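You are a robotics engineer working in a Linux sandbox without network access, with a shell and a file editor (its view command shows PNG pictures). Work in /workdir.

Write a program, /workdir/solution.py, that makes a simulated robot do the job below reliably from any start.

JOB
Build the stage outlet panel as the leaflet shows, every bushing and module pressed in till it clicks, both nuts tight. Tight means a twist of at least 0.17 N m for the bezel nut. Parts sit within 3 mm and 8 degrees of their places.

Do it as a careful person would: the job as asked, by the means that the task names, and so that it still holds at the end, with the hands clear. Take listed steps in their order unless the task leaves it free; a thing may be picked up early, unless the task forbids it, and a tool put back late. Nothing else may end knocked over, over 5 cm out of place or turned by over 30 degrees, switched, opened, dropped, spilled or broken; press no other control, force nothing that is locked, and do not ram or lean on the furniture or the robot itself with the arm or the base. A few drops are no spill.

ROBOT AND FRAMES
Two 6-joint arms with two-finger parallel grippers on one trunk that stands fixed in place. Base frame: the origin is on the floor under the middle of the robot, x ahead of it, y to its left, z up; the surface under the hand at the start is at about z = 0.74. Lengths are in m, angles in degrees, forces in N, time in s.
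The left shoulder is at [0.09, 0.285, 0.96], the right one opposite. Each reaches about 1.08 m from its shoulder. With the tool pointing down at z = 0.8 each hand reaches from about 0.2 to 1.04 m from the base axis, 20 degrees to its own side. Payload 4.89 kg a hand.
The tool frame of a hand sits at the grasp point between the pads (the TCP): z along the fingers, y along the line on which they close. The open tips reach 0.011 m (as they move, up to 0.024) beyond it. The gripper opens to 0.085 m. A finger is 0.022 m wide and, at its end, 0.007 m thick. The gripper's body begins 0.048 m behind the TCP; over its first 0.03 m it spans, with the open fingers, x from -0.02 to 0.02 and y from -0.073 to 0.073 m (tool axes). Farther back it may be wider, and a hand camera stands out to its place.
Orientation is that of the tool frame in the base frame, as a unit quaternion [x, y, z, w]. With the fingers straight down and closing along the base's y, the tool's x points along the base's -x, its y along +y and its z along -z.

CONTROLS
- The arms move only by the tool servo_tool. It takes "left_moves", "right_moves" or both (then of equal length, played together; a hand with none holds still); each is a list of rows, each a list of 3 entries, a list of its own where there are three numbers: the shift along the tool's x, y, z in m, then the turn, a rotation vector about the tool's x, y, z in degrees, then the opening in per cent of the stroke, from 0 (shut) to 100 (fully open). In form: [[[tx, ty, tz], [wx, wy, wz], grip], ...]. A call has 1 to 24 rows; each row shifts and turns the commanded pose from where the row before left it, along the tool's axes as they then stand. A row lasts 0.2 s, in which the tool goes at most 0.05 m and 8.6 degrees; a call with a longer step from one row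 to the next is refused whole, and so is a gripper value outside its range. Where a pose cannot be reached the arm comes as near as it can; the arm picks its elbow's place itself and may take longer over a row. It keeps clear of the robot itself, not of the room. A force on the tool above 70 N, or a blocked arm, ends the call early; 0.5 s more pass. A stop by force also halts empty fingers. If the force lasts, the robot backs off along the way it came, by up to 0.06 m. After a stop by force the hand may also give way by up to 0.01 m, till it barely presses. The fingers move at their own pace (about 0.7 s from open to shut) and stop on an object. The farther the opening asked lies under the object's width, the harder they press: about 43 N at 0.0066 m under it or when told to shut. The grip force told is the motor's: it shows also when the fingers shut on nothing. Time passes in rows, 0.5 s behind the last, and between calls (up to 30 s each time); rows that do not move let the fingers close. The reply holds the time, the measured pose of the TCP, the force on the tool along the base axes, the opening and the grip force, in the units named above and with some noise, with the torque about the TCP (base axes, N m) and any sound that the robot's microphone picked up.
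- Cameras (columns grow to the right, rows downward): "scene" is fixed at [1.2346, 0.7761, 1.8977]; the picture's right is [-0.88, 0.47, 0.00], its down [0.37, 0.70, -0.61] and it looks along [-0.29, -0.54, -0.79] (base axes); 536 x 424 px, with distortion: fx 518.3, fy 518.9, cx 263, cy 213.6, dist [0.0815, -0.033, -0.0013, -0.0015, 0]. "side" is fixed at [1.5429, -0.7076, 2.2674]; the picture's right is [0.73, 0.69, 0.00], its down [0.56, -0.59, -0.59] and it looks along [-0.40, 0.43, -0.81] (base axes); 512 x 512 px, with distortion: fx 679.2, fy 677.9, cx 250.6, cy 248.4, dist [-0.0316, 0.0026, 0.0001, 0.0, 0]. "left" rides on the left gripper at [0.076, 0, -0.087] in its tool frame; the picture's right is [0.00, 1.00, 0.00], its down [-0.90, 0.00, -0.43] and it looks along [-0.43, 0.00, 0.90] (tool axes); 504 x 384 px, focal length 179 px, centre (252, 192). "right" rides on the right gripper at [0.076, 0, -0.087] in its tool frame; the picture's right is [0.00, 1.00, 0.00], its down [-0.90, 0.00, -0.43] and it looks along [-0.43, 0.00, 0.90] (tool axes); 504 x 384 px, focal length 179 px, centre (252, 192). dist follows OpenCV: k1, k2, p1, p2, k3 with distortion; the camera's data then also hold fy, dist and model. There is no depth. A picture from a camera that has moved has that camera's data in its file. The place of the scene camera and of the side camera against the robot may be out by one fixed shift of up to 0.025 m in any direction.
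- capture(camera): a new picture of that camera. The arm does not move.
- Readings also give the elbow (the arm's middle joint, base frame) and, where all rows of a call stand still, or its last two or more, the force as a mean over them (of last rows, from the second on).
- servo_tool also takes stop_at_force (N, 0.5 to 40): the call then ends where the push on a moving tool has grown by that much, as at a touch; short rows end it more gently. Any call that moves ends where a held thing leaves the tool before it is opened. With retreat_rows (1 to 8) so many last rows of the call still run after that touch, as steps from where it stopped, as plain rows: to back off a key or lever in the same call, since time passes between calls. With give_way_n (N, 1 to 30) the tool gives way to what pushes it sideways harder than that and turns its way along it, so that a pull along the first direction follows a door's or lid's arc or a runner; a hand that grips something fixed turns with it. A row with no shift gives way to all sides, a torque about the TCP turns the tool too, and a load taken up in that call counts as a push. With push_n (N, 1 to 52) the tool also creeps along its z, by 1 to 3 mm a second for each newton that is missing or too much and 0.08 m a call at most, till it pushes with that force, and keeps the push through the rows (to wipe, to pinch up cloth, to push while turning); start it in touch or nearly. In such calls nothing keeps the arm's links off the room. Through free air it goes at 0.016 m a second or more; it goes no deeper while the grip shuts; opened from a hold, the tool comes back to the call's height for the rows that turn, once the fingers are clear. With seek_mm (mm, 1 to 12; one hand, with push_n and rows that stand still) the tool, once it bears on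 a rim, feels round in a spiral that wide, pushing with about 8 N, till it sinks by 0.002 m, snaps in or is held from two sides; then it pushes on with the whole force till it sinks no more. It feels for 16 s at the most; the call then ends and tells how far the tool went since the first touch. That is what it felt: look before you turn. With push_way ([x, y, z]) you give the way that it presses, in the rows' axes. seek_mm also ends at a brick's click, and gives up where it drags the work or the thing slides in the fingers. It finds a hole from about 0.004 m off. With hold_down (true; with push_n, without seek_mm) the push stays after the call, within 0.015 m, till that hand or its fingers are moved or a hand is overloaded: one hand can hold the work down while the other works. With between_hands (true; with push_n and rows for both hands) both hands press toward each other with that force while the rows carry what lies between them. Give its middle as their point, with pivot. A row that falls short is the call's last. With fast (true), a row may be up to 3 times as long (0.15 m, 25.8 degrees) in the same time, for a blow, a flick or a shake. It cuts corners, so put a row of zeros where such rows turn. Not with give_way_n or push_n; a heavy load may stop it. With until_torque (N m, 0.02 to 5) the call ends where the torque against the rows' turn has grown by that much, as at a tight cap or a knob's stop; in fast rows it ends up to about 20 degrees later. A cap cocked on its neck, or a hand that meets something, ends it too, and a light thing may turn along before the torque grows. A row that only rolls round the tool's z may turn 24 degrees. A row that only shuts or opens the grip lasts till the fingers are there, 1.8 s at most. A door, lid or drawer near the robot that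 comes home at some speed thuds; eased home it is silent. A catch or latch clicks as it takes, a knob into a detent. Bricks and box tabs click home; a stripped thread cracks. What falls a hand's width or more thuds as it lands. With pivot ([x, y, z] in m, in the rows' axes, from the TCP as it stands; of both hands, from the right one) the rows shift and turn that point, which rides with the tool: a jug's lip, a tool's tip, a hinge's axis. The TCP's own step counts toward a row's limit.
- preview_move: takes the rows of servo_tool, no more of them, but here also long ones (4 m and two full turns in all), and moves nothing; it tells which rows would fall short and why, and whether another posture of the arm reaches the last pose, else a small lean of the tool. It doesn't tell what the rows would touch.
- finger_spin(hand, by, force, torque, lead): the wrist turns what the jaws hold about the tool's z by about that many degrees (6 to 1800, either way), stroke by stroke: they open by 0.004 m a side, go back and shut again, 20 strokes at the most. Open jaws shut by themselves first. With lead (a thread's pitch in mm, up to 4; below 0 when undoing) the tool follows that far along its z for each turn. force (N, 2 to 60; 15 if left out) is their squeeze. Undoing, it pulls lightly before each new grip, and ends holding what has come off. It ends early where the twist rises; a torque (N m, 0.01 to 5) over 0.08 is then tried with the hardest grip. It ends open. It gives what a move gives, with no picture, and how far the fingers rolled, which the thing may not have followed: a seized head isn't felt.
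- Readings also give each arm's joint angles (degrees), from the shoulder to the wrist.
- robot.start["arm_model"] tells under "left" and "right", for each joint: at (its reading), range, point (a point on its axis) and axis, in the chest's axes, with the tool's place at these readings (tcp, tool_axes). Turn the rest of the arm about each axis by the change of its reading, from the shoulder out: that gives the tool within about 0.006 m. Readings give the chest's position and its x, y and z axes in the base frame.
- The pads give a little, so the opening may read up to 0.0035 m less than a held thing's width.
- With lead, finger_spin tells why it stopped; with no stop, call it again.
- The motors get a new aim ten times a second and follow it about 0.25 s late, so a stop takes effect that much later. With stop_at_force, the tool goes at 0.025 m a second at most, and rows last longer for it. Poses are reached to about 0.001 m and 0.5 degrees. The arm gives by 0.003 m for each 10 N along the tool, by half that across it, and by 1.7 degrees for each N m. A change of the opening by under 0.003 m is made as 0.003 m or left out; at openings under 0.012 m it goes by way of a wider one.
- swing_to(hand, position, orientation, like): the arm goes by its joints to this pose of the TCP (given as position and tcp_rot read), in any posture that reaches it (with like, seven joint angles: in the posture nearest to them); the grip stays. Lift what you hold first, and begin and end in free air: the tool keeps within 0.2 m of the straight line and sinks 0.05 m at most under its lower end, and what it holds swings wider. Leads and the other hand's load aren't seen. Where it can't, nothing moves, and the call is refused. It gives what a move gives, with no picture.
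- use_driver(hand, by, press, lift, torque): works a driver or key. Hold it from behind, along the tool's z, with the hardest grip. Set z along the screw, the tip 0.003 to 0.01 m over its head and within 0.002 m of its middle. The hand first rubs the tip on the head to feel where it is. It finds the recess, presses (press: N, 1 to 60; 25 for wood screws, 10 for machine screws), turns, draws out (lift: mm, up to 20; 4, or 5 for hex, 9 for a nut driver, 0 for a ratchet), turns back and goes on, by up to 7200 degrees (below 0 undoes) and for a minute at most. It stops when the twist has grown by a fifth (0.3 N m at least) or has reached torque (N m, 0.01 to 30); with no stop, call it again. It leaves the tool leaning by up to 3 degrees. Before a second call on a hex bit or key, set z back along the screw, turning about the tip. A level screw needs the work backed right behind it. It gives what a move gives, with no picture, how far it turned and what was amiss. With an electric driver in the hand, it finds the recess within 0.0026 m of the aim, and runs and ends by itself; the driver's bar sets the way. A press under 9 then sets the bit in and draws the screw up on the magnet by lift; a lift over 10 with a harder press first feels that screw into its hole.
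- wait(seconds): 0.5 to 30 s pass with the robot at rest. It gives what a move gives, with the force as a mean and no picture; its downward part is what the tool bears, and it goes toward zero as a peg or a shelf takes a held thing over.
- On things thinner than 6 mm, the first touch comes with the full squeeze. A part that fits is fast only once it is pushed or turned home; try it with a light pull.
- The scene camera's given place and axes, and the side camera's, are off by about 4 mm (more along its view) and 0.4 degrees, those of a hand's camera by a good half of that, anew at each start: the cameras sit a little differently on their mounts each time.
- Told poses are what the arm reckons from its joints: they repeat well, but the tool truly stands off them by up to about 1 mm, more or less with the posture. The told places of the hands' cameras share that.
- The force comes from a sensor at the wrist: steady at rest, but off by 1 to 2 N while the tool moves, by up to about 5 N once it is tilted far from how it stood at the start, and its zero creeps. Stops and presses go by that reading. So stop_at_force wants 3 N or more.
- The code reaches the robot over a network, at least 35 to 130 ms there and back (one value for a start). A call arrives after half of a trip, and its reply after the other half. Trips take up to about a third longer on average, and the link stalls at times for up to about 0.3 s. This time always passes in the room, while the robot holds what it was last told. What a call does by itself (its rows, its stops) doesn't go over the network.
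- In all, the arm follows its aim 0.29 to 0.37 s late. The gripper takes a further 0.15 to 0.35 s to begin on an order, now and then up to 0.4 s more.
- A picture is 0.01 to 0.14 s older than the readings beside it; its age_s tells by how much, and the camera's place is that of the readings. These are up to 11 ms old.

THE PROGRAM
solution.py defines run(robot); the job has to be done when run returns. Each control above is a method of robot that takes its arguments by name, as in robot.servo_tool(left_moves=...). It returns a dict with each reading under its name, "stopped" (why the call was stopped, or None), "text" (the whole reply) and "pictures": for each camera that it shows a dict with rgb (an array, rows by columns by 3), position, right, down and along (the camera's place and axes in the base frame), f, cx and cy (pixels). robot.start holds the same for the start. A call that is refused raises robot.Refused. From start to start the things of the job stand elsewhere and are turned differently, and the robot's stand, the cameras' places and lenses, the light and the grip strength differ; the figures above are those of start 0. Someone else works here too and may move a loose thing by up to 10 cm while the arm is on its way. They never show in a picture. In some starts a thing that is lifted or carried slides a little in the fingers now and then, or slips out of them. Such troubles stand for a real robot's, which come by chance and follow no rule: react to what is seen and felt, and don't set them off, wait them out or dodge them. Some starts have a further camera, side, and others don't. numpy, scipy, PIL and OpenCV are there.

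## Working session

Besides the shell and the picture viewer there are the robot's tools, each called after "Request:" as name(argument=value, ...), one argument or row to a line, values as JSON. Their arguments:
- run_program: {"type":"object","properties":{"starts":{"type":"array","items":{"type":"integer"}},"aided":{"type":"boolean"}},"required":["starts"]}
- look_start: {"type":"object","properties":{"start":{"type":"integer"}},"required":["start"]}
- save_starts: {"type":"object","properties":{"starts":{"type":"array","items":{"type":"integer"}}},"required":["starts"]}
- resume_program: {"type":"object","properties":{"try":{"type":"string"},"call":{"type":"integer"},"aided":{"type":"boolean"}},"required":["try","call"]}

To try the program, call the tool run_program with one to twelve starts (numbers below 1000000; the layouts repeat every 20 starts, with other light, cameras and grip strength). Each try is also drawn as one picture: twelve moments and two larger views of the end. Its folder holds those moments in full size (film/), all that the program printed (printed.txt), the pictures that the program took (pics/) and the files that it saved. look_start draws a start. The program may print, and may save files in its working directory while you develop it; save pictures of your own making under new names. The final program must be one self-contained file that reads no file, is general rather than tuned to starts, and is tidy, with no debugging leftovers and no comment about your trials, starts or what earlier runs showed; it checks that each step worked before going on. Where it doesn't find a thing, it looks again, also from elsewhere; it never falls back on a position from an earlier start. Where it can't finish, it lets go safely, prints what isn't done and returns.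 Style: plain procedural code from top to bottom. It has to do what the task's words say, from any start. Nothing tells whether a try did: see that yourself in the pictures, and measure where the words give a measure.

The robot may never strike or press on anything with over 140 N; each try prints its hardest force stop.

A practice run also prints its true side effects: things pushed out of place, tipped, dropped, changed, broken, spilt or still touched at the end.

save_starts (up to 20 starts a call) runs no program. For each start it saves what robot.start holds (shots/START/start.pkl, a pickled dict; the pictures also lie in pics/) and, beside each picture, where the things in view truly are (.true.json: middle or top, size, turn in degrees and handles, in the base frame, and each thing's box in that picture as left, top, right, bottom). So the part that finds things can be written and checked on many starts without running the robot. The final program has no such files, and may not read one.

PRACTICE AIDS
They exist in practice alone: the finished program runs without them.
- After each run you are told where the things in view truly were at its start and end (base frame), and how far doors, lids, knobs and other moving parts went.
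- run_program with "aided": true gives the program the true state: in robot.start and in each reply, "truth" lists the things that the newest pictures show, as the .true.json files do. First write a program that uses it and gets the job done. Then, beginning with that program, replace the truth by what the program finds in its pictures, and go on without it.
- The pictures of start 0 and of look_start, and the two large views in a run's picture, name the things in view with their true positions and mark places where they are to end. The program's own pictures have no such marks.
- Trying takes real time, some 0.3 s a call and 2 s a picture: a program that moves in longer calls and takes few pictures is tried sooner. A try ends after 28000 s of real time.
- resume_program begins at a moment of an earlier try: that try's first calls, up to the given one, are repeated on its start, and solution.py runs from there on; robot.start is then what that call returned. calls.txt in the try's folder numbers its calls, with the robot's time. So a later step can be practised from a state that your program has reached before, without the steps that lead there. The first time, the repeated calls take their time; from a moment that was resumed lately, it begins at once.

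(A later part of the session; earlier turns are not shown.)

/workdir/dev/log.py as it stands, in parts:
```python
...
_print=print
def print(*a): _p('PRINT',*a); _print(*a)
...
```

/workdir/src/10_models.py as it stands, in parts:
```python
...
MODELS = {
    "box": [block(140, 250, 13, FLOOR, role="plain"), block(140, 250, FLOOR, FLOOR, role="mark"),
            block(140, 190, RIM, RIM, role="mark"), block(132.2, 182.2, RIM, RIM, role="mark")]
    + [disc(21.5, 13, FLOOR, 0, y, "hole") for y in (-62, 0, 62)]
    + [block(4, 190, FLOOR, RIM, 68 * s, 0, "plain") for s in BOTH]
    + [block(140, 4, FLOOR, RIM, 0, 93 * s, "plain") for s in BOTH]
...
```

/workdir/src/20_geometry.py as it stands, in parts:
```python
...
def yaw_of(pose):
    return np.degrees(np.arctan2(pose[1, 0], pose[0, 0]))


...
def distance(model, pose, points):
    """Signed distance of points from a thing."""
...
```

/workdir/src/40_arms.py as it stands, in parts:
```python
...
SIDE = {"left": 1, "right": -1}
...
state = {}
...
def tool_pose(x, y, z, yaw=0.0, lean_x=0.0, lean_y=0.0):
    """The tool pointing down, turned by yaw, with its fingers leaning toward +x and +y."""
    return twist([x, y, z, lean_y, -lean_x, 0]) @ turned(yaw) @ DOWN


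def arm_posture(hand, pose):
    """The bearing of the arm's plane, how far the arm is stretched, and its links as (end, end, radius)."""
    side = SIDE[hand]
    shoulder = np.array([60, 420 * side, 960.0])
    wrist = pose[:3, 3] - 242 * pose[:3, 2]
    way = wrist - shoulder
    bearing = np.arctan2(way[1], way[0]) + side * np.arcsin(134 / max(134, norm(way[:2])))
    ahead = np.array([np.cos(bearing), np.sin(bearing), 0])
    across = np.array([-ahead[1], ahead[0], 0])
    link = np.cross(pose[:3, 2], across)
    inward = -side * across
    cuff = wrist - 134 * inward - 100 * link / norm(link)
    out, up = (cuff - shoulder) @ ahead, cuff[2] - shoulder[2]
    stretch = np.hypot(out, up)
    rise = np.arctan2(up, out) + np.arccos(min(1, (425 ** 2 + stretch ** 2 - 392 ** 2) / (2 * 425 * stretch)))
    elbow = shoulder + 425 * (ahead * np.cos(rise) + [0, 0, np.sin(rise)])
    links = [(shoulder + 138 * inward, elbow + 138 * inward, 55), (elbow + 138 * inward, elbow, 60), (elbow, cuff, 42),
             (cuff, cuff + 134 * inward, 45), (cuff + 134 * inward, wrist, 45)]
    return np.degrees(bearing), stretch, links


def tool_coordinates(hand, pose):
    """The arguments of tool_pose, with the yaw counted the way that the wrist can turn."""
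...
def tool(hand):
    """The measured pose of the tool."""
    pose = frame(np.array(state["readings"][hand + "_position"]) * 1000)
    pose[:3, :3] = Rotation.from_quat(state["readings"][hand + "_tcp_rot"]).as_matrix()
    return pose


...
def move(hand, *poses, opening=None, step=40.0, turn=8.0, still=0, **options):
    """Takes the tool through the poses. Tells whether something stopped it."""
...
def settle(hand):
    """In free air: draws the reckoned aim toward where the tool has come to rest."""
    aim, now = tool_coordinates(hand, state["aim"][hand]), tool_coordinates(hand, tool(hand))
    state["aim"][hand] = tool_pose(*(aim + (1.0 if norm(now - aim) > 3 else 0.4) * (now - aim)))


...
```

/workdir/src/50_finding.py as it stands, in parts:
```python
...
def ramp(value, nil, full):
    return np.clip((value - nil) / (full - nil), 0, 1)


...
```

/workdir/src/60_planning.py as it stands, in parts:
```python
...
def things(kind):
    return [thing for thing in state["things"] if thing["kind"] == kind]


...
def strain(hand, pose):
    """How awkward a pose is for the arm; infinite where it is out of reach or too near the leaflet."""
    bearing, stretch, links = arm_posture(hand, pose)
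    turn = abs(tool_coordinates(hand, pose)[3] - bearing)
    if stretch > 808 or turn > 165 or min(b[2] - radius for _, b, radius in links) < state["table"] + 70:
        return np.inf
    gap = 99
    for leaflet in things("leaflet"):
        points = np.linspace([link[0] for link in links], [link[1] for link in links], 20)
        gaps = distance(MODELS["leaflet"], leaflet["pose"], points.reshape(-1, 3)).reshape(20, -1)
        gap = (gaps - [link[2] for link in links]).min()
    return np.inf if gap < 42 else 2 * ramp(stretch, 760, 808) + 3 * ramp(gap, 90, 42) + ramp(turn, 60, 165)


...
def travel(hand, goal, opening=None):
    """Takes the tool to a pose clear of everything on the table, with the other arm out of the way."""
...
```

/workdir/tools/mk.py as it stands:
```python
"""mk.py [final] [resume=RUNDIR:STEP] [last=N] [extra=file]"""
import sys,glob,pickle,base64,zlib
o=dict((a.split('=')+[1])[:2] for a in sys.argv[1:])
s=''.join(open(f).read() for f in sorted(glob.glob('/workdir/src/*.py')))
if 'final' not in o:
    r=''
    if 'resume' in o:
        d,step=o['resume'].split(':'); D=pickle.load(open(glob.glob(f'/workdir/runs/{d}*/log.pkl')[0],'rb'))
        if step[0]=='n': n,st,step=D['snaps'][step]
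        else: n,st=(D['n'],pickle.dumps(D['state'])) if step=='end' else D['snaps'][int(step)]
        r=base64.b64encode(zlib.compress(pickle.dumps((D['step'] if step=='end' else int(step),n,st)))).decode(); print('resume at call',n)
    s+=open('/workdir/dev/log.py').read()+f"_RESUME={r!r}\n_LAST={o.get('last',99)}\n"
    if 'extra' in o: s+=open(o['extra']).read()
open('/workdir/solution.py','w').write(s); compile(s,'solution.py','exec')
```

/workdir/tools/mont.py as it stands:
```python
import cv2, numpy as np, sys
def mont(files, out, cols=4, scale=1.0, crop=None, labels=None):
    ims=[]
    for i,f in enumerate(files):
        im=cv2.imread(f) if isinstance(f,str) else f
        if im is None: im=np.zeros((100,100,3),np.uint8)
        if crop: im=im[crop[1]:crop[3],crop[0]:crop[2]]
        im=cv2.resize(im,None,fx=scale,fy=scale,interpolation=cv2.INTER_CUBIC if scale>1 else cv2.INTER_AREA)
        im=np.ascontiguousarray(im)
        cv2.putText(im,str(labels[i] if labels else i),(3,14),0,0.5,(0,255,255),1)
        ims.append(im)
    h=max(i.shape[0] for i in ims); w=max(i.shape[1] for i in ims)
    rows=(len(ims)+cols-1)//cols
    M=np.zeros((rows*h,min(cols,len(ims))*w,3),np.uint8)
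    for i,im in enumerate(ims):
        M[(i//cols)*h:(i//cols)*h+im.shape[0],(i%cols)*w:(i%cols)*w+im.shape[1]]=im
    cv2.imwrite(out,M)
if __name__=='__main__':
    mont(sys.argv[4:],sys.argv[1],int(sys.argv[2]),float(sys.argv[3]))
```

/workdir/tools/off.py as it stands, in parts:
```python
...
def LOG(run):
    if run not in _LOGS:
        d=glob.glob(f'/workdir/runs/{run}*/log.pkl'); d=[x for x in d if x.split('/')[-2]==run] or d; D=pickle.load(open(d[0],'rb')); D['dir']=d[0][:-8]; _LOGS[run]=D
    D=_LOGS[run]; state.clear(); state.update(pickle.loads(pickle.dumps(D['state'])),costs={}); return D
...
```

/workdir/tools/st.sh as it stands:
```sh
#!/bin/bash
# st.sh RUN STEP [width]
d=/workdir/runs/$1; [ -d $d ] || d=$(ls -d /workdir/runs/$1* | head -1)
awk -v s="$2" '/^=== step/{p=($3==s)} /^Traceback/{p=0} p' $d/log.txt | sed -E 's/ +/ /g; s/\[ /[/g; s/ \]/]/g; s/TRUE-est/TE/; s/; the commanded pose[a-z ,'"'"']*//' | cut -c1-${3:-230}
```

```bash
cd /workdir && grep -i -B14 -A3 "block" runs/004_start0/printed.txt | cut -c1-260 | head -60; python3 - <<'EOF'
exec(open('/workdir/tools/off.py').read())
for run in [d.split('/')[-2] for d in sorted(glob.glob('/workdir/runs/*/log.pkl'))]:
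    try:
        D=LOG(run); L=things('leaflet')[0]
    except Exception as e: continue
    best=(999,)
    for r in D['log']:
        for hand in SIDE:
            if hand+'_position' not in r: continue
            state['readings']=r; at=tool(hand); b,st,links=arm_posture(hand,at)
            points = np.linspace([link[0] for link in links], [link[1] for link in links], 20)
            g=(distance(MODELS["leaflet"], L["pose"], points.reshape(-1, 3)).reshape(20, -1)-[l[2] for l in links]).min(0)
            if g.min()<best[0]: best=(round(g.min()),g.argmin(),hand,tool_coordinates(hand,at).round(0),np.array(r[hand+'_elbow'])*1000,links[2][0])
    print(run,L['pose'][:3,3],round(yaw_of(L['pose'])),best)
EOF
```

```text
0.0003 [0.7805, 0.0993, 0.9494] [0.001, 1.0, -0.001, 0.001] 12.3
0.0003 [0.7804, 0.0993, 0.9494] [0.001, 1.0, -0.001, 0.001] 13.2
-0.0003 [0.7804, 0.0993, 0.9494] [0.001, 1.0, -0.001, 0.001] 14.2
-0.0003 [0.7804, 0.0993, 0.9494] [0.001, 1.0, -0.001, 0.001] 15.1
-0.0003 [0.7812, 0.0989, 0.9503] [0.001, 1.0, -0.001, 0.0] 15.9
0 [0.7814, 0.0989, 0.9503] [0.001, 1.0, -0.001, 0.001] 16.8
0 [0.7814, 0.0989, 0.9503] [0.001, 1.0, -0.001, 0.001] 17.7
0 [0.7814, 0.0989, 0.9503] [0.001, 1.0, -0.001, 0.001] 18.6
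real 9.44676399230957
move left [0.68 0.1  0.9 ] err [-0.1  0.2 -0.5] [-0.0001 -0.1146  0.0001] F [0.8, 0.9, 0.3] T [-0.12, 0.11, 0.0] op 0.0853 0.0 t 19.9 []
move left [0.66 0.1  0.85] err [-0.7 -0.2  0.5] [ 0.2077  0.0546 -0.0969] F [-1.7, -0.8, -0.7] T [0.07, -0.12, -0.07] op 0.0853 0.1 t 22.0 []
move left [0.65 0.16 0.82] err [0.2 0.2 0.3] [-0.2077  0.0546  0.0969] F [-1.0, -0.9, -0.1] T [0.09, -0.14, -0.09] op 0.0853 0.1 t 23.6 []
move left [0.65 0.06 0.82] err [ 0.4 -0.3 -0.6] [-0.2077  0.0546  0.0969] F [-1.4, -1.0, -0.7] T [0.1, -0.09, -0.1] op 0.0853 0.1 t 25.6 []
move left [ 0.635 -0.03   0.82 ] err [-1.1 -0.9  1. ] [ 0.3047 -0.3056  0.1109] F [-1.8, -0.6, -0.8] T [0.06, -0.13, -0.07] op 0.0853 0.1 t 27.6 []
stopped stopped in row 3 (left hand): the arm was blocked (forearm on something outside); the commanded pose is now the measured one
move left [0.67 0.03 0.79] err [-11.8 -22.7  15.4] [-0.0554 -0.2016  0.1523] F [-1.0, -0.2, -1.7] T [0.03, 0.02, -0.02] op 0.0853 0.2 t 28.8 []
move left [0.67  0.115 0.79 ] err [-1.1 -3.2  3.5] [ 0.007  -0.2016 -0.2562] F [-2.0, -0.8, -0.8] T [0.08, -0.16, -0.07] op 0.0853 0.1 t 30.9 []
move left [0.655 0.115 0.785] err [-0.7 -0.2 -0.1] [ 0.0484 -0.0977  0.1038] F [-1.3, -1.0, -0.8] T [0.11, -0.09, -0.09] op 0.0853 0.1 t 32.5 []
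009_start0 [640.   8. 745.] 0 (42, 2, 'right', array([731., 158., 787.,   2.,   8.,  -0.]), array([ 376. , -204.8, 1146. ]), array([ 379.52, -210.42, 1146.04]))
010_start0 [640.   8. 745.] 0 (48, 1, 'right', array([1040., -266.,  860.,   15.,   21.,    6.]), array([ 469. , -414.9, 1077.1]), array([ 468.59, -421.66, 1076.95]))
011_start0 [640.   8. 745.] 0 (49, 1, 'right', array([1040., -266.,  862.,   15.,   21.,    6.]), array([ 467.9, -415. , 1079.9]), array([ 467.96, -421.9 , 1079.13]))
012_start1 [638.  22. 745.] 0 (41, 1, 'left', array([965., 191., 874.,  -1.,   8.,  -0.]), array([ 458. ,  370. , 1101.1]), array([ 458.59,  377.23, 1101.13]))
012_start10 [630.  -2. 745.] 0 (60, 2, 'right', array([862.,  31., 802.,  -0.,  15.,   0.]), array([ 415.1, -266. , 1137.1]), array([ 417.49, -272.88, 1136.58]))
012_start2 [656. -84. 745.] 0 (42, 2, 'right', array([654., 198., 788., 115.,  -9.,  20.]), array([ 369. , -225.9, 1178. ]), array([ 372.7 , -232.22, 1178.13]))
012_start3 [632.  -2. 745.] 0 (43, 1, 'left', array([930., 183., 850., -16.,  -0.,   0.]), array([ 456.9,  365.9, 1101.1]), array([ 458.21,  373.12, 1100.92]))
012_start4 [634.   6. 745.] 0 (45, 1, 'right', array([1072., -287.,  852.,   15.,   29.,    8.]), array([ 474. , -428. , 1056.3]), array([ 473.62, -435.18, 1056.52]))
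012_start5 [630.  -2. 745.] 0 (44, 2, 'right', array([727., 190., 842.,   0.,   0.,   0.]), array([ 390.1, -189.8, 1098. ]), array([ 393.33, -195.87, 1098.86]))
012_start6 [628.  -2. 745.] 0 (43, 2, 'right', array([733., 190., 788.,  52.,   9.,  12.]), array([ 376. , -211. , 1151.9]), array([ 379.96, -217.03, 1152.49]))
012_start7 [630.  -2. 745.] 0 (60, 2, 'right', array([862.,  30., 803.,  -0.,  15.,   0.]), array([ 415. , -265.9, 1136.2]), array([ 417.46, -272.95, 1136.7 ]))
012_start8 [630.   0. 745.] 0 (60, 2, 'right', array([863.,  31., 803.,   0.,  14.,   0.]), array([ 416. , -266.1, 1134.1]), array([ 418.51, -272.25, 1133.97]))
012_start9 [630.  -4. 745.] 0 (66, 2, 'left', array([830., -20., 798.,  -0.,   0.,  -0.]), array([ 424.1,  272.1, 1123. ]), array([ 426.42,  278.86, 1122.61]))
016_start1 [640.  22. 745.] 0 (44, 2, 'right', array([810., 128., 863.,  -0.,   8.,  -0.]), array([ 409.8, -220. , 1095.1]), array([ 412.73, -225.71, 1095.85]))
016_start7 [630.  -2. 745.] 0 (51, 3, 'left', array([762.,  77., 810.,  -0.,  20.,  -0.]), array([ 344.8,  320. , 1259.1]), array([ 347.51,  326.92, 1258.83]))
```

```bash
cd /workdir && python3 - <<'EOF'
exec(open('/workdir/tools/off.py').read())
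D=LOG('009_start0'); L=things('leaflet')[0]
for p in ((658,7,805),(635,-30,820),(655,115,785),(650,60,820)):
    b,st,links=arm_posture('left',tool_pose(*p))
    points = np.linspace([link[0] for link in links], [link[1] for link in links], 20)
    g=(distance(MODELS["leaflet"], L["pose"], points.reshape(-1, 3)).reshape(20, -1)-[l[2] for l in links]).min(0); print(p,g)
EOF
cat > dev/x3.py <<'EOF'
def experiment():
    L=things('leaflet')[0]
    def gap(at):
        b,st,links=arm_posture('left',at)
        points = np.linspace([link[0] for link in links], [link[1] for link in links], 20)
        return st,(distance(MODELS["leaflet"], L["pose"], points.reshape(-1, 3)).reshape(20, -1)-[l[2] for l in links]).min(0).round(0)
    for y in (137,80,200):
        travel('left',tool_pose(960,y,880,-14,37,-9),60)
        for x in range(980,1200,6):
            at=tool_pose(x,y,830,-14,37,-9)
            s=move('left',at,step=10,still=1)
            if s or norm(tool('left')[:3,3]-at[:3,3])>2.5:
                _print(x,y,gap(at),gap(tool('left')),state['readings']['stopped'],tool('left')[:3,3]-at[:3,3]); 
            if s: break
        move('left',tool_pose(960,y,880,-14,37,-9),still=2); settle('left')
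EOF
python3 tools/mk.py resume=016_start7:6 extra=dev/x3.py
```

```text
(658, 7, 805) [276.87 256.86  68.87  42.48  42.48]
(635, -30, 820) [291.93 262.51  71.73  34.05  34.05]
(655, 115, 785) [280.1  285.72  66.62  25.57  25.57]
(650, 60, 820) [295.44 292.86  72.23  41.65  41.65]
resume at call 176
```

Request:
resume_program(
  try="016_start7",
  call=176,
  aided=true,
)

```text
start 7: the program ran to its end; ended at 426 s after 58 calls; force stops 0; side effects: none; picture: runs/017_start7/film.png
truly, at the start (base frame, m): barrier strip middle [0.935, -0.275, 0.765], turned 90.0 degrees; barrier strip middle [0.895, -0.275, 0.765], turned 90.0 degrees; power faceplate middle [0.956, 0.297, 0.751], turned 92.0 degrees; audio faceplate middle [0.923, 0.426, 0.751], turned 95.0 degrees; data faceplate middle [1.013, 0.134, 0.751], turned 76.0 degrees; panel bezel middle [0.752, -0.301, 0.745], turned 86.0 degrees; cable bushing middle [0.681, -0.071, 0.749], turned 109.0 degrees; cable bushing middle [0.779, -0.044, 0.749], turned 88.0 degrees; cable bushing middle [0.71, 0.007, 0.749], turned 108.0 degrees; power module middle [0.828, 0.209, 0.756], turned 73.0 degrees; power module middle [0.685, 0.193, 0.756], turned 122.0 degrees; audio module middle [0.853, 0.146, 0.756], turned 92.0 degrees; audio module middle [0.842, 0.336, 0.756], turned 88.0 degrees; audio module middle [0.834, 0.286, 0.756], turned 112.0 degrees; audio module middle [0.721, 0.326, 0.756], turned 60.0 degrees; data module middle [0.784, 0.298, 0.756], turned 108.0 degrees
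truly, at the end (base frame, m): barrier strip middle [0.865, -0.031, 0.775], turned 0.0 degrees; barrier strip middle [0.865, 0.031, 0.776], turned 0.0 degrees; power faceplate middle [0.956, 0.297, 0.751], turned 92.0 degrees; audio faceplate middle [0.923, 0.426, 0.751], turned 95.0 degrees; data faceplate middle [1.013, 0.134, 0.751], turned 76.0 degrees; panel bezel middle [0.752, -0.301, 0.745], turned 86.0 degrees; cable bushing middle [0.865, -0.062, 0.757], turned 17.0 degrees; cable bushing middle [0.865, 0.0, 0.757], turned 148.0 degrees; cable bushing middle [0.865, 0.062, 0.757], turned 25.0 degrees; power module middle [0.828, 0.209, 0.756], turned 73.0 degrees; power module middle [0.712, 0.204, 0.756], turned -167.0 degrees; audio module middle [0.853, 0.146, 0.756], turned 92.0 degrees; audio module middle [0.842, 0.336, 0.756], turned 88.0 degrees; audio module middle [0.834, 0.286, 0.756], turned 112.0 degrees; audio module middle [0.721, 0.326, 0.756], turned 60.0 degrees; data module middle [0.784, 0.298, 0.756], turned 108.0 degrees
1052 137 (np.float64(793.3416036637219), array([  3.,  -2., 118., 234., 234.])) (np.float64(792.8916184380873), array([  7.,   2., 118., 237., 237.])) None [-0.1 -1.3  7.7]
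1058 137 (np.float64(799.1661872741039), array([ -8., -13., 116., 239., 239.])) (np.float64(796.1184345348855), array([  2.,  -3., 118., 240., 240.])) stopped in row 2 (left hand): the arm was blocked (upper arm on something outside); the commanded pose is now the measured one [-1.6 -1.4 11.7]
1064 80 (np.float64(822.7752971954825), array([-15., -21.,  80., 245., 245.])) (np.float64(817.0284817692395), array([-14., -21.,  79., 240., 240.])) None [-6.  -0.5 -0.3]
1100 200 (np.float64(824.7507718321261), array([ -2.,  -7., 145., 277., 277.])) (np.float64(817.1538870774573), array([ -2.,  -7., 144., 270., 270.])) None [-8.1 -0.4  0.4]
```

```bash
cd /workdir && python3 - <<'EOF'
p='/workdir/src/40_arms.py'; s=open(p).read()
s=s.replace('(elbow, cuff, 42),','(elbow, cuff, 64),').replace('(cuff, cuff + 134 * inward, 45), (cuff + 134 * inward, wrist, 45)]','(cuff, cuff + 134 * inward, 67), (cuff + 134 * inward, wrist, 67)]')
open(p,'w').write(s)
p='/workdir/src/60_planning.py'; s=open(p).read()
s=s.replace('state["table"] + 70:','state["table"] + 48:').replace('gap < 42 else','gap < 20 else').replace('ramp(gap, 90, 42)','ramp(gap, 68, 20)')
open(p,'w').write(s)
EOF
python3 tools/mk.py
```

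```text
(no output)
```

Request:
run_program(
  starts=[7,8,10,1,2,3,9,11],
  aided=true,
)

```text
start 7: the program ran to its end; ended at 1315 s after 556 calls; force stops 0; side effects: none; picture: runs/018_start7/film.png
truly, at the start (base frame, m): barrier strip middle [0.935, -0.275, 0.765], turned 90.0 degrees; barrier strip middle [0.895, -0.275, 0.765], turned 90.0 degrees; power faceplate middle [0.956, 0.297, 0.751], turned 92.0 degrees; audio faceplate middle [0.923, 0.426, 0.751], turned 95.0 degrees; data faceplate middle [1.013, 0.134, 0.751], turned 76.0 degrees; panel bezel middle [0.752, -0.301, 0.745], turned 86.0 degrees; cable bushing middle [0.681, -0.071, 0.749], turned 109.0 degrees; cable bushing middle [0.779, -0.044, 0.749], turned 88.0 degrees; cable bushing middle [0.71, 0.007, 0.749], turned 108.0 degrees; power module middle [0.828, 0.209, 0.756], turned 73.0 degrees; power module middle [0.685, 0.193, 0.756], turned 122.0 degrees; audio module middle [0.853, 0.146, 0.756], turned 92.0 degrees; audio module middle [0.842, 0.336, 0.756], turned 88.0 degrees; audio module middle [0.834, 0.286, 0.756], turned 112.0 degrees; audio module middle [0.721, 0.326, 0.756], turned 60.0 degrees; data module middle [0.784, 0.298, 0.756], turned 108.0 degrees
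truly, at the end (base frame, m): barrier strip middle [0.865, -0.031, 0.775], turned 0.0 degrees; barrier strip middle [0.864, 0.031, 0.775], turned 0.0 degrees; power faceplate middle [0.866, -0.062, 0.801], turned 90.0 degrees; audio faceplate middle [0.865, 0.0, 0.801], turned 90.0 degrees; data faceplate middle [0.865, 0.062, 0.801], turned 90.0 degrees; panel bezel middle [0.865, 0.0, 0.805], turned 90.0 degrees; cable bushing middle [0.865, -0.062, 0.757], turned 18.0 degrees; cable bushing middle [0.865, 0.0, 0.757], turned 148.0 degrees; cable bushing middle [0.865, 0.062, 0.757], turned 16.0 degrees; power module middle [0.902, -0.061, 0.795], turned 90.0 degrees; power module middle [0.83, -0.062, 0.795], turned 90.0 degrees; audio module middle [0.901, -0.014, 0.795], turned 90.0 degrees; audio module middle [0.829, -0.014, 0.795], turned 90.0 degrees; audio module middle [0.901, 0.015, 0.795], turned 90.0 degrees; audio module middle [0.829, 0.015, 0.795], turned 90.0 degrees; data module middle [0.901, 0.062, 0.795], turned 90.0 degrees
The panel is built and both nuts are tight.

start 8: the program ran to its end; ended at 968 s after 607 calls; force stops 0; side effects: none; picture: runs/018_start8/film.png
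truly, at the start (base frame, m): barrier strip middle [0.935, -0.275, 0.765], turned 90.0 degrees; barrier strip middle [0.895, -0.275, 0.765], turned 90.0 degrees; power faceplate middle [0.882, 0.286, 0.751], turned 112.0 degrees; audio faceplate middle [0.937, 0.419, 0.751], turned 81.0 degrees; data faceplate middle [1.005, 0.109, 0.751], turned 125.0 degrees; panel bezel middle [0.762, -0.329, 0.745], turned 87.0 degrees; cable bushing middle [0.738, -0.139, 0.749], turned 92.0 degrees; cable bushing middle [0.747, -0.051, 0.749], turned 82.0 degrees; cable bushing middle [0.707, 0.043, 0.749], turned 91.0 degrees; power module middle [0.768, 0.139, 0.756], turned 74.0 degrees; power module middle [0.671, 0.131, 0.756], turned 91.0 degrees; audio module middle [0.873, 0.196, 0.756], turned 56.0 degrees; audio module middle [0.676, 0.19, 0.756], turned 78.0 degrees; audio module middle [0.762, 0.254, 0.756], turned 74.0 degrees; audio module middle [0.609, 0.26, 0.756], turned 108.0 degrees; data module middle [0.671, 0.273, 0.756], turned 99.0 degrees
truly, at the end (base frame, m): barrier strip middle [0.865, 0.031, 0.775], turned 0.0 degrees; barrier strip middle [0.864, -0.273, 0.746], turned 90.0 degrees; power faceplate middle [0.882, 0.286, 0.751], turned 112.0 degrees; audio faceplate middle [0.937, 0.419, 0.751], turned 81.0 degrees; data faceplate middle [1.005, 0.109, 0.751], turned 125.0 degrees; panel bezel middle [0.684, -0.4, 0.745], turned 90.0 degrees; cable bushing middle [0.865, 0.0, 0.757], turned 62.0 degrees; cable bushing middle [0.865, -0.062, 0.757], turned 165.0 degrees; cable bushing middle [0.865, 0.062, 0.757], turned 1.0 degrees; power module middle [0.768, 0.139, 0.756], turned 74.0 degrees; power module middle [0.671, 0.131, 0.756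], turned 91.0 degrees; audio module middle [0.873, 0.196, 0.756], turned 56.0 degrees; audio module middle [0.676, 0.19, 0.756], turned 78.0 degrees; audio module middle [0.762, 0.254, 0.756], turned 74.0 degrees; audio module middle [0.609, 0.26, 0.756], turned 108.0 degrees; data module middle [0.671, 0.273, 0.756], turned 99.0 degrees
Trying again: the strip does not go in.
Trying again: the right arm did not get where it was sent.
Trying again: the strip is not where it was.
Not done: strip, data plate, audio plate, power plate, audio module, audio module, audio module, audio module, data module, data module, power module, power module, bezel, nut, nut, tightening the nuts.

start 10: the program ran to its end; ended at 1308 s after 536 calls; force stops 0; side effects: none; picture: runs/018_start10/film.png
truly, at the start (base frame, m): barrier strip middle [0.935, -0.275, 0.765], turned 90.0 degrees; barrier strip middle [0.895, -0.275, 0.765], turned 90.0 degrees; power faceplate middle [0.991, 0.271, 0.751], turned 65.0 degrees; audio faceplate middle [0.886, 0.417, 0.751], turned 105.0 degrees; data faceplate middle [1.01, 0.117, 0.751], turned 126.0 degrees; panel bezel middle [0.744, -0.309, 0.745], turned 82.0 degrees; cable bushing middle [0.729, -0.066, 0.749], turned 95.0 degrees; cable bushing middle [0.744, -0.014, 0.749], turned 80.0 degrees; cable bushing middle [0.764, 0.123, 0.749], turned 76.0 degrees; power module middle [0.84, 0.202, 0.756], turned 101.0 degrees; power module middle [0.691, 0.157, 0.756], turned 51.0 degrees; audio module middle [0.753, 0.234, 0.756], turned 109.0 degrees; audio module middle [0.75, 0.287, 0.756], turned 76.0 degrees; audio module middle [0.771, 0.176, 0.756], turned 97.0 degrees; audio module middle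 [0.68, 0.242, 0.756], turned 80.0 degrees; data module middle [0.772, 0.375, 0.756], turned 74.0 degrees
truly, at the end (base frame, m): barrier strip middle [0.866, -0.03, 0.776], turned 0.0 degrees; barrier strip middle [0.865, 0.031, 0.776], turned 0.0 degrees; power faceplate middle [0.864, -0.062, 0.802], turned 90.0 degrees; audio faceplate middle [0.866, 0.0, 0.801], turned 90.0 degrees; data faceplate middle [0.865, 0.062, 0.801], turned 90.0 degrees; panel bezel middle [0.864, 0.0, 0.805], turned 90.0 degrees; cable bushing middle [0.865, -0.062, 0.757], turned -174.0 degrees; cable bushing middle [0.865, 0.0, 0.757], turned 80.0 degrees; cable bushing middle [0.865, 0.062, 0.757], turned -14.0 degrees; power module middle [0.828, -0.062, 0.795], turned 90.0 degrees; power module middle [0.9, -0.062, 0.795], turned 90.0 degrees; audio module middle [0.902, 0.014, 0.795], turned 90.0 degrees; audio module middle [0.83, -0.015, 0.795], turned 90.0 degrees; audio module middle [0.902, -0.015, 0.795], turned 90.0 degrees; audio module middle [0.83, 0.014, 0.795], turned 90.0 degrees; data module middle [0.829, 0.062, 0.794], turned 91.0 degrees
The panel is built and both nuts are tight.

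start 1: the program ran to its end; ended at 1292 s after 534 calls; force stops 0; side effects: none; picture: runs/018_start1/film.png
truly, at the start (base frame, m): barrier strip middle [0.935, -0.275, 0.765], turned 90.0 degrees; barrier strip middle [0.895, -0.275, 0.765], turned 90.0 degrees; power faceplate middle [1.003, 0.29, 0.751], turned 73.0 degrees; audio faceplate middle [0.872, 0.422, 0.751], turned 88.0 degrees; data faceplate middle [0.906, 0.192, 0.751], turned 89.0 degrees; panel bezel middle [0.745, -0.349, 0.745], turned 95.0 degrees; cable bushing middle [0.858, -0.181, 0.749], turned 104.0 degrees; cable bushing middle [0.732, -0.088, 0.749], turned 65.0 degrees; cable bushing middle [0.707, 0.063, 0.749], turned 62.0 degrees; power module middle [0.769, 0.127, 0.756], turned 90.0 degrees; power module middle [0.759, 0.194, 0.756], turned 83.0 degrees; audio module middle [0.815, 0.297, 0.756], turned 120.0 degrees; audio module middle [0.756, 0.303, 0.756], turned 77.0 degrees; audio module middle [0.702, 0.259, 0.756], turned 76.0 degrees; audio module middle [0.747, 0.245, 0.756], turned 97.0 degrees; data module middle [0.642, 0.287, 0.756], turned 59.0 degrees
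truly, at the end (base frame, m): barrier strip middle [0.865, -0.031, 0.775], turned 0.0 degrees; barrier strip middle [0.865, 0.031, 0.775], turned 0.0 degrees; power faceplate middle [0.865, -0.061, 0.801], turned 90.0 degrees; audio faceplate middle [0.865, 0.0, 0.801], turned 90.0 degrees; data faceplate middle [0.865, 0.062, 0.801], turned 90.0 degrees; panel bezel middle [0.864, 0.0, 0.805], turned 90.0 degrees; cable bushing middle [0.865, -0.062, 0.757], turned -165.0 degrees; cable bushing middle [0.865, 0.0, 0.757], turned 4.0 degrees; cable bushing middle [0.865, 0.062, 0.757], turned 137.0 degrees; power module middle [0.901, -0.061, 0.795], turned 90.0 degrees; power module middle [0.829, -0.061, 0.795], turned 90.0 degrees; audio module middle [0.902, -0.014, 0.795], turned 91.0 degrees; audio module middle [0.83, -0.015, 0.795], turned 91.0 degrees; audio module middle [0.829, 0.014, 0.795], turned 91.0 degrees; audio module middle [0.901, 0.015, 0.795], turned 90.0 degrees; data module middle [0.901, 0.062, 0.795], turned 90.0 degrees
The panel is built and both nuts are tight.

start 2: the program ran to its end; ended at 1011 s after 510 calls; force stops 0; side effects: none; picture: runs/018_start2/film.png
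truly, at the start (base frame, m): barrier strip middle [0.935, -0.275, 0.765], turned 90.0 degrees; barrier strip middle [0.895, -0.275, 0.765], turned 90.0 degrees; power faceplate middle [0.872, 0.295, 0.751], turned 92.0 degrees; audio faceplate middle [0.989, 0.391, 0.751], turned 97.0 degrees; data faceplate middle [0.925, 0.191, 0.751], turned 71.0 degrees; panel bezel middle [0.768, -0.338, 0.745], turned 91.0 degrees; cable bushing middle [0.857, -0.14, 0.749], turned 118.0 degrees; cable bushing middle [0.712, -0.089, 0.749], turned 76.0 degrees; cable bushing middle [0.753, 0.035, 0.749], turned 65.0 degrees; power module middle [0.736, 0.19, 0.756], turned 85.0 degrees; power module middle [0.652, 0.201, 0.756], turned 115.0 degrees; audio module middle [0.799, 0.17, 0.756], turned 117.0 degrees; audio module middle [0.827, 0.373, 0.756], turned 65.0 degrees; audio module middle [0.76, 0.251, 0.756], turned 76.0 degrees; audio module middle [0.663, 0.315, 0.756], turned 105.0 degrees; data module middle [0.816, 0.421, 0.756], turned 85.0 degrees
truly, at the end (base frame, m): barrier strip middle [0.865, -0.031, 0.776], turned 0.0 degrees; barrier strip middle [0.865, 0.031, 0.776], turned 0.0 degrees; power faceplate middle [0.865, -0.062, 0.801], turned 90.0 degrees; audio faceplate middle [0.865, 0.0, 0.801], turned 89.0 degrees; data faceplate middle [0.865, 0.062, 0.801], turned 90.0 degrees; panel bezel middle [0.865, 0.001, 0.805], turned 90.0 degrees; cable bushing middle [0.865, 0.0, 0.757], turned 88.0 degrees; cable bushing middle [0.865, -0.062, 0.757], turned -29.0 degrees; cable bushing middle [0.865, 0.062, 0.757], turned -25.0 degrees; power module middle [0.901, -0.062, 0.795], turned 90.0 degrees; power module middle [0.829, -0.062, 0.795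], turned 90.0 degrees; audio module middle [0.901, -0.015, 0.795], turned 89.0 degrees; audio module middle [0.83, 0.014, 0.795], turned 90.0 degrees; audio module middle [0.902, 0.014, 0.795], turned 90.0 degrees; audio module middle [0.829, -0.015, 0.795], turned 89.0 degrees; data module middle [0.829, 0.062, 0.795], turned 90.0 degrees
Trying again: there is no hold on the nut.
Trying again: there is no hold on the nut.
Trying again: there is no hold on the nut.
Trying again: there is no hold on the nut.
Trying again: there is no hold on the nut.
cut at step 19

start 3: the program ran to its end; ended at 1468 s after 604 calls; force stops 0; side effects: none; picture: runs/018_start3/film.png
truly, at the start (base frame, m): barrier strip middle [0.935, -0.275, 0.765], turned 90.0 degrees; barrier strip middle [0.895, -0.275, 0.765], turned 90.0 degrees; power faceplate middle [0.903, 0.296, 0.751], turned 90.0 degrees; audio faceplate middle [0.892, 0.427, 0.751], turned 79.0 degrees; data faceplate middle [0.877, 0.198, 0.751], turned 74.0 degrees; panel bezel middle [0.769, -0.294, 0.745], turned 86.0 degrees; cable bushing middle [0.717, -0.063, 0.749], turned 88.0 degrees; cable bushing middle [0.772, -0.081, 0.749], turned 108.0 degrees; cable bushing middle [0.744, 0.017, 0.749], turned 75.0 degrees; power module middle [0.679, 0.057, 0.756], turned 96.0 degrees; power module middle [0.742, 0.134, 0.756], turned 79.0 degrees; audio module middle [0.759, 0.246, 0.756], turned 99.0 degrees; audio module middle [0.793, 0.296, 0.756], turned 115.0 degrees; audio module middle [0.675, 0.151, 0.756], turned 83.0 degrees; audio module middle [0.633, 0.269, 0.756], turned 63.0 degrees; data module middle [0.772, 0.35, 0.756], turned 55.0 degrees
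truly, at the end (base frame, m): barrier strip middle [0.865, -0.031, 0.776], turned 0.0 degrees; barrier strip middle [0.864, 0.031, 0.776], turned 0.0 degrees; power faceplate middle [0.865, -0.061, 0.801], turned 90.0 degrees; audio faceplate middle [0.866, 0.001, 0.801], turned 90.0 degrees; data faceplate middle [0.866, 0.062, 0.801], turned 90.0 degrees; panel bezel middle [0.864, 0.0, 0.805], turned 90.0 degrees; cable bushing middle [0.865, 0.0, 0.757], turned 44.0 degrees; cable bushing middle [0.865, -0.062, 0.757], turned -163.0 degrees; cable bushing middle [0.865, 0.062, 0.757], turned -15.0 degrees; power module middle [0.829, -0.061, 0.795], turned 90.0 degrees; power module middle [0.901, -0.061, 0.795], turned 90.0 degrees; audio module middle [0.902, -0.013, 0.795], turned 90.0 degrees; audio module middle [0.902, 0.016, 0.795], turned 90.0 degrees; audio module middle [0.83, -0.013, 0.795], turned 90.0 degrees; audio module middle [0.83, 0.016, 0.795], turned 90.0 degrees; data module middle [0.902, 0.062, 0.795], turned 90.0 degrees
Trying again: the audio module slipped out of the fingers.
Trying again: the nut slipped out of the fingers.
Trying again: the nut slipped out of the fingers.
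The panel is built and both nuts are tight.

start 9: the program ran to its end; ended at 1170 s after 660 calls; force stops 0; side effects: none; picture: runs/018_start9/film.png
truly, at the start (base frame, m): barrier strip middle [0.935, -0.275, 0.765], turned 90.0 degrees; barrier strip middle [0.895, -0.275, 0.765], turned 90.0 degrees; power faceplate middle [0.91, 0.304, 0.751], turned 95.0 degrees; audio faceplate middle [0.876, 0.433, 0.751], turned 82.0 degrees; data faceplate middle [0.939, 0.202, 0.751], turned 77.0 degrees; panel bezel middle [0.728, -0.331, 0.745], turned 93.0 degrees; cable bushing middle [0.739, -0.136, 0.749], turned 82.0 degrees; cable bushing middle [0.753, -0.019, 0.749], turned 92.0 degrees; cable bushing middle [0.679, -0.029, 0.749], turned 82.0 degrees; power module middle [0.813, 0.186, 0.756], turned 114.0 degrees; power module middle [0.693, 0.193, 0.756], turned 83.0 degrees; audio module middle [0.72, 0.117, 0.756], turned 65.0 degrees; audio module middle [0.754, 0.31, 0.756], turned 65.0 degrees; audio module middle [0.803, 0.323, 0.756], turned 105.0 degrees; audio module middle [0.755, 0.24, 0.756], turned 107.0 degrees; data module middle [0.672, 0.308, 0.756], turned 71.0 degrees
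truly, at the end (base frame, m): barrier strip middle [0.937, -0.276, 0.765], turned 90.0 degrees; barrier strip middle [0.866, 0.031, 0.776], turned 0.0 degrees; power faceplate middle [0.91, 0.304, 0.751], turned 95.0 degrees; audio faceplate middle [0.876, 0.433, 0.751], turned 82.0 degrees; data faceplate middle [0.939, 0.202, 0.751], turned 77.0 degrees; panel bezel middle [0.728, -0.331, 0.745], turned 93.0 degrees; cable bushing middle [0.865, -0.062, 0.757], turned 171.0 degrees; cable bushing middle [0.865, 0.062, 0.757], turned 1.0 degrees; cable bushing middle [0.865, 0.0, 0.757], turned 7.0 degrees; power module middle [0.813, 0.186, 0.756], turned 114.0 degrees; power module middle [0.693, 0.193, 0.756], turned 83.0 degrees; audio module middle [0.72, 0.117, 0.756], turned 65.0 degrees; audio module middle [0.754, 0.31, 0.756], turned 65.0 degrees; audio module middle [0.803, 0.323, 0.756], turned 105.0 degrees; audio module middle [0.755, 0.24, 0.756], turned 107.0 degrees; data module middle [0.672, 0.308, 0.756], turned 71.0 degrees
Trying again: the strip does not go in.
Trying again: the right arm did not get where it was sent.
Trying again: the strip is not where it was.
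Trying again: the strip is not where it was.
Trying again: the strip is not where it was.
Trying again: the strip is not where it was.
Trying again: the strip is not where it was.
cut at step 5

start 11: the program ran to its end; ended at 1315 s after 518 calls; force stops 0; side effects: none; picture: runs/018_start11/film.png
truly, at the start (base frame, m): barrier strip middle [0.935, -0.275, 0.765], turned 90.0 degrees; barrier strip middle [0.895, -0.275, 0.765], turned 90.0 degrees; power faceplate middle [0.906, 0.3, 0.751], turned 92.0 degrees; audio faceplate middle [0.976, 0.412, 0.751], turned 126.0 degrees; data faceplate middle [0.987, 0.187, 0.751], turned 73.0 degrees; panel bezel middle [0.747, -0.31, 0.745], turned 81.0 degrees; cable bushing middle [0.738, -0.126, 0.749], turned 65.0 degrees; cable bushing middle [0.702, -0.051, 0.749], turned 103.0 degrees; cable bushing middle [0.855, 0.141, 0.749], turned 117.0 degrees; power module middle [0.733, 0.153, 0.756], turned 75.0 degrees; power module middle [0.672, 0.089, 0.756], turned 96.0 degrees; audio module middle [0.789, 0.194, 0.756], turned 74.0 degrees; audio module middle [0.84, 0.228, 0.756], turned 99.0 degrees; audio module middle [0.625, 0.23, 0.756], turned 67.0 degrees; audio module middle [0.657, 0.311, 0.756], turned 120.0 degrees; data module middle [0.84, 0.407, 0.756], turned 55.0 degrees
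truly, at the end (base frame, m): barrier strip middle [0.865, -0.031, 0.775], turned 0.0 degrees; barrier strip middle [0.865, 0.031, 0.775], turned 0.0 degrees; power faceplate middle [0.864, -0.062, 0.801], turned 90.0 degrees; audio faceplate middle [0.866, 0.001, 0.801], turned 90.0 degrees; data faceplate middle [0.866, 0.062, 0.801], turned 90.0 degrees; panel bezel middle [0.864, 0.0, 0.805], turned 90.0 degrees; cable bushing middle [0.865, -0.062, 0.757], turned 155.0 degrees; cable bushing middle [0.865, 0.062, 0.757], turned 14.0 degrees; cable bushing middle [0.865, 0.0, 0.757], turned 162.0 degrees; power module middle [0.9, -0.061, 0.795], turned 90.0 degrees; power module middle [0.828, -0.062, 0.795], turned 90.0 degrees; audio module middle [0.902, -0.014, 0.795], turned 90.0 degrees; audio module middle [0.902, 0.015, 0.795], turned 89.0 degrees; audio module middle [0.83, 0.015, 0.795], turned 91.0 degrees; audio module middle [0.83, -0.014, 0.795], turned 90.0 degrees; data module middle [0.902, 0.062, 0.795], turned 91.0 degrees
The panel is built and both nuts are tight.
```

```bash
cd /workdir && tools/st.sh 018_start8 5 200 | head -40; echo; tools/st.sh 018_start9 5 200 | sed -n '1p;12,30p'
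```

```text
=== step 5 strip at call 365 real 661s
PLAN strip at [844.9 -273.1 742.3] y90.3 t75.6 cost inf None last True (0.1s)
 #366 t612.0 travel r [959.8 -372.6 794. -0.2 0. 0.] e[0.3 0. -1.] F[0.4 0.8 0.1] T[-0.12, 0.08, -0.03] op 32.1/0.0 
 fit/locate nut [367] [883.6 -372.9 740.] y-0.0 t0.0 d[0.1 -0.3 0.1 0. 0. -0.] q0.96
 #368 t614.5 travel r [883.3 -373.3 784.1 0.2 0.1 0.] e[-0.3 -0.4 -0.5] F[0.1 0.5 0.3] T[-0.07, 0.04, -0.01] op 32.1/0.1 
 fit/locate nut [369] [883.4 -372.7 740.] y-0.0 t0.0 d[-0.1 0.2 -0. 0. 0. -0.] q0.91
 fit/locate nut [367, 369] [883.5 -372.8 740.] y-0.0 t0.0 d[0.1 -0.1 -0. 0. 0. -0.] q0.93
 #370 t615.6 pick r [883.3 -373.3 784.1 0.2 0.1 0.] e[-0.2 -0.5 -0.4] F[0.1 0.6 0.4] T[-0.09, 0.05, -0.02] op 32.1/0.1 
 #371 t617.3 pick r [884.1 -372.9 768.7 0.2 0.1 0.] e[0.6 -0.1 -0.] F[0.1 0.5 0.6] T[-0.07, 0.04, 0.01] op 32.1/0.0 
 #372 t619.7 pick r [884.1 -373. 768.8 -0.3 0.1 -0.] e[0.6 -0.2 0.1] F[-0.3 0.7 3.1] T[-0.11, 0.03, 0.01] op 21.6/40.1 
 #373 t621.2 pick r [883.5 -373. 778. -0.3 0.1 -0.] e[-0. -0.2 -0.7] F[0. 0.4 -1.] T[-0.06, 0.02, -0.02] op 21.6/40.5 
 fit/check_hold nut [374] [882.7 -372.7 749.2] y-0.0 t0.1 d[-0.2 0.3 -0. -0. 0.1 -0.] q0.93
 #376 t629.9 travel r [745.4 -80. 779.4 -0.3 0.1 -0.] e[-0.2 -0.2 0.6] F[0.8 -0.2 -0.6] T[0.02, 0.12, 0.01] op 21.6/40.5 
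 fit/check_hold nut [377] [744.4 -79.5 750.5] y-0.0 t0.2 d[-0.2 0.2 -0. -0. 0.1 -0.] q0.93
 #378 t632.5 carry_to r [745.2 -79.7 769. -0.3 0.1 0.1] e[-0.5 0.3 2.2] F[-0.7 0.2 3.8] T[-0.07, 0.04, 0.03] op 21.6/39.9 
 #379 t633.4 set_down r [744.9 -78.9 769.6 -0.3 0.1 -0.] e[-0.3 0.8 0.6] F[0.5 0.5 -0.1] T[-0.06, 0.09, -0.01] op 21.6/40.3 
 #380 t635.0 release r [745.1 -79.7 769.9 -0.3 0.1 -0.] e[-0.1 0. 0.9] F[0.2 0.8 0.4] T[-0.11, 0.05, 0.01] op 32.3/0.1 
 #381 t636.7 release r [745. -79.7 793.9 -0.3 0.1 -0.] e[-0.2 0. -0.1] F[0. 0.7 -0.9] T[-0.09, 0.03, -0.02] op 32.3/0.1 
PLAN strip at [844.9 -273.1 742.3] y90.3 t75.6 cost inf None last True (0.1s)
 #382 t641.6 travel r [759.4 -404.8 960. -92.5 -0.1 -0.1] e[0.8 -0.1 0.] F[0.3 1.2 -0.7] T[-0.2, 0.09, -0.03] op 28.4/0.2 
 fit/locate bezel [383] [761.8 -328. 740.1] y-2.6 t0.0 d[-0.4 0.7 0.1 0. 0. 0.1] q0.90 TE [0.2 -1. -0.1] yaw -3.0 tilt 0
 #384 t645.2 travel r [692.8 -324.7 780.4 -92.5 0. 0.] e[-0. 0.2 0.4] F[0.2 0.3 0.] T[-0.06, 0.04, 0.0] op 28.4/0.0 
 fit/locate bezel [385] [762. -328.6 740.] y-2.6 t0.0 d[0.3 -0.5 -0.1 0. 0. -0.] q0.94 TE [0. -0.4 -0.] yaw -3.0 tilt 0
 fit/locate bezel [383, 385] [761.9 -328.4 740.1] y-2.6 t0.0 d[-0.1 0.1 0.1 0. 0. 0.] q0.90 TE [0.1 -0.6 -0.1] yaw -3.0 tilt 0
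 #386 t646.5 pick r [692.8 -324.7 780.5 -92.5 0. 0.] e[-0.2 0.6 0.5] F[0.4 0.4 0.] T[-0.08, 0.06, 0.0] op 28.4/0.1 
 #387 t648.2 pick r [693. -325.2 765.9 -92.5 0. 0.] e[0. 0.1 -0.1] F[0.8 0.7 0.5] T[-0.12, 0.12, 0.0] op 28.4/0.0 
 #388 t650.0 pick r [693. -325.2 766. -92.5 0. 0.] e[0. 0.1 -0.] F[1. 0.6 0.3] T[-0.1, 0.09, 0.02] op 18.1/34.9 
 #389 t651.5 pick r [692.9 -325.4 776.4 -92.5 -0.3 0.] e[-0.1 -0.1 0.4] F[0.3 0.9 -2.4] T[-0.13, 0.2, -0.02] op 18.1/35.1 TE [-0.7 -0.4 -0.1] yaw -3.0 tilt 0
 fit/check_hold bezel [390] [761.7 -328.5 750.1] y-2.6 t0.5 d[-0. 0.1 -0. 0. 0.2 -0.] q0.82 TE [-0.7 -0.5 -0.1] yaw -3.0 tilt 0
 #391 t655.1 travel r [615.4 -399.2 775.3 -90.1 0.1 0.2] e[-0.3 0.4 -0.3] F[0.2 0.6 -1.5] T[-0.09, 0.18, 0.0] op 18.1/34.9 TE [-0.4 -0.7 -0.5] yaw 0.0 tilt 0
 fit/check_hold bezel [392] [684.8 -399.5 749.5] y-0.3 t0.4 d[0.4 -0.2 0. 0.1 -0.2 -0.1] q0.78 TE [-0.8 -0.5 -0.5] yaw 0.0 tilt 0
 #393 t657.5 carry_to r [615.6 -399.5 766.5 -90.2 0.2 -0.2] e[0. 0. 0.] F[0.2 0. -1.1] T[-0.02, 0.19, 0.01] op 18.1/35.2 stopped in row 7 (right hand): the force on the tool changed by as much as was 
 #394 t658.4 set_down r [615.5 -399.4 766.2 -90.2 0.2 -0.1] e[-0.1 0.1 -0.3] F[-0.1 0.2 1.1] T[0.2, 0.27, 0.07] op 18.1/35.1 TE [-1. -0.1 -0.6] yaw 0.0 tilt 0
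 #395 t660.0 release r [615.4 -399.4 766.3 -90.2 0.2 -0.1] e[-0.2 0.1 -0.2] F[0.4 0.3 0.5] T[-0.07, 0.08, 0.0] op 28.4/0.0 
 #396 t661.7 release r [615. -399.2 790.8 -90.2 0.2 -0.1] e[-0.6 0.3 -0.7] F[0.1 0.8 -0.4] T[-0.12, 0.03, -0.02] op 28.4/0.0 
PLAN strip at [844.9 -273.1 742.3] y90.3 t75.6 cost inf None last True (0.1s)
 #397 t665.0 travel r [685. -475.3 960.2 -90.2 0.2 -0.1] e[0.2 0.2 0.2] F[0.1 0.5 -0.4] T[-0.07, 0.04, -0.02] op 28.4/0.0 
 fit/locate bezel [398] [684.4 -399.9 740.] y-0.2 t0.0 d[-0.4 -0.4 0.1 0. 0. -0.2] q0.98 TE [-0.4 -0.1 -0.] yaw 0.0 tilt 0
 #399 t668.6 travel r [614.6 -399.2 779.7 -90.2 0.2 -0.1] e[-0.8 0.5 -0.2] F[-0.2 0.6 0.5] T[-0.09, -0.02, 0.0] op 28.4/0.1 
 fit/locate bezel [400] [684.9 -399.8 740.1] y-0.2 t0.0 d[0.5 0.1 0.1 0. 0. -0.] q0.93 TE [-0.9 -0.2 -0.1] yaw 0.0 tilt 0

=== step 5 strip at call 134 real 247s
 fit/check_hold strip [143] [935.1 -275.5 754.6] y89.8 t0.1 d[0.1 -0.2 -0. 0.1 0.1 -0.] q0.97 TE [-0.1 0.5 0.6] yaw 90.0 tilt 0
 #145 t267.7 travel r [862.7 -31.5 845.8 -0. 8. -0.2] e[-0.5 0.1 -0.4] F[-0.1 -0.2 -0.7] T[0.02, -0.03, 0.01] op 2.9/33.0 TE [0. 0.8 -4.2] yaw 0.0 tilt 0
 fit/check_hold strip [146] [865.2 -32.2 797.4] y0.0 t0.4 d[0.3 -0.2 -0. -0.2 -0. 0.2] q0.89 TE [-0.2 1. -4.2] yaw 0.0 tilt 0
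 fit/insert box [146] [865.6 -0.9 740.] y-0.1 t0.0 d[0.1 -0.1 0.1 0. 0. 0.1] q0.93
 #147 t269.2 carry_to r [862.9 -31.8 838.6 0. 7.9 0.3] e[-0.1 -0.2 0.2] F[-0.3 -0.1 -0.5] T[0.03, -0.05, 0.0] op 2.9/32.7 TE [-0.4 1. -4.] yaw 0.0 tilt 0
 #148 t271.0 carry_to r [863.1 -31.6 832.3 0. 7.9 0.3] e[0.1 -0. -0.1] F[-0.5 -0.1 -0.6] T[0.01, -0.08, 0.0] op 2.9/32.9 TE [-0.6 0.8 -4.7] yaw 0.0 tilt 0
 #149 t274.4 carry_to r [863.5 -31.4 808.6 -0. 8.1 0.3] e[0. 0. 0.] F[-0.2 -0.1 -0.4] T[0.01, -0.05, -0.01] op 2.9/32.5 stopped in row 11 (right hand): the force on the tool changed by as much as was 
 fit/check_hold strip [150] [866.1 -31.6 760.2] y-0.3 t0.2 d[-0. 0. -0. 0. 0.1 -0.4] q0.88 TE [-0.1 0.6 -4.] yaw 0.0 tilt 0
 #151 t276.3 carry_to r [863.4 -31.5 837.7 0. 8.1 0.3] e[0.5 0.1 -0.7] F[-0.6 0. -0.9] T[0.0, -0.09, -0.03] op 2.9/32.8 TE [0. 0.7 -4.1] yaw 0.0 tilt 0
 fit/check_hold strip [152] [866.2 -31.9 789.3] y-0.1 t0.3 d[0.2 -0.2 -0. -0.4 -0. 0.3] q0.89 TE [-0.2 0.8 -5.1] yaw 0.0 tilt 0
 #153 t277.4 carry_to r [862.6 -31.7 838.6 0. 8.1 0.3] e[0.2 -0.2 0.2] F[-0.4 -0.3 -0.8] T[0.06, -0.05, -0.02] op 2.9/33.2 TE [-0.4 1. -5.] yaw 0.0 tilt 0
 #154 t279.3 carry_to r [862.5 -31.8 832.6 0. 8.1 0.3] e[0.1 -0.3 0.2] F[-0.2 0. -0.2] T[0.0, -0.03, -0.01] op 2.9/32.5 TE [-1.3 1.1 -5.] yaw 0.0 tilt 0
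 #155 t282.2 carry_to r [863.3 -31. 808.7 0. 8.3 0.8] e[0. 0. 0.] F[-0.2 -0.3 -0.3] T[0.02, -0.06, 0.01] op 2.9/31.9 stopped in row 11 (right hand): the force on the tool changed by as much as was ask
 fit/check_hold strip [156] [866.2 -31. 760.3] y-0.4 t0.2 d[0. 0. -0. 0. -0. -0.4] q0.85 TE [-1.2 1. -4.1] yaw 0.0 tilt 0
 #157 t284.2 carry_to r [862.9 -31.4 838. 0.5 8.3 0.8] e[0.5 0.1 -0.4] F[0.3 -0.2 -1.6] T[-0.02, 0.03, -0.06] op 2.9/32.3 TE [-0.8 0.4 -4.4] yaw 0.0 tilt 0
 fit/check_hold strip [158] [866. -31.5 789.6] y0.1 t0.2 d[0.2 -0.1 -0. -0.3 -0.1 0.1] q0.92 TE [-1. 0.5 -4.4] yaw 0.0 tilt 0
 #159 t285.3 carry_to r [862.9 -32.1 837.8 0.3 8.3 0.9] e[0.3 0.3 -0.6] F[-0.4 0.6 -0.9] T[0.09, -0.03, -0.08] op 2.9/33.0 TE [-1. 1.1 -4.2] yaw 0.0 tilt 1
 #160 t287.0 carry_to r [863.2 -31.9 832.8 0.5 8.3 0.8] e[0.6 0.5 0.4] F[0. 0.3 -0.8] T[0.03, -0.02, -0.03] op 2.9/33.1 TE [-1.3 1. -4.2] yaw 0.0 tilt 1
 #161 t289.8 carry_to r [863. -32.3 808.7 0. 8.6 0.8] e[0.4 0.1 5.3] F[-0.5 -0.7 8.9] T[0.05, 0.4, 0.03] op 2.9/32.5 TE [-0.3 1.4 -4.1] yaw 0.0 tilt 1
```

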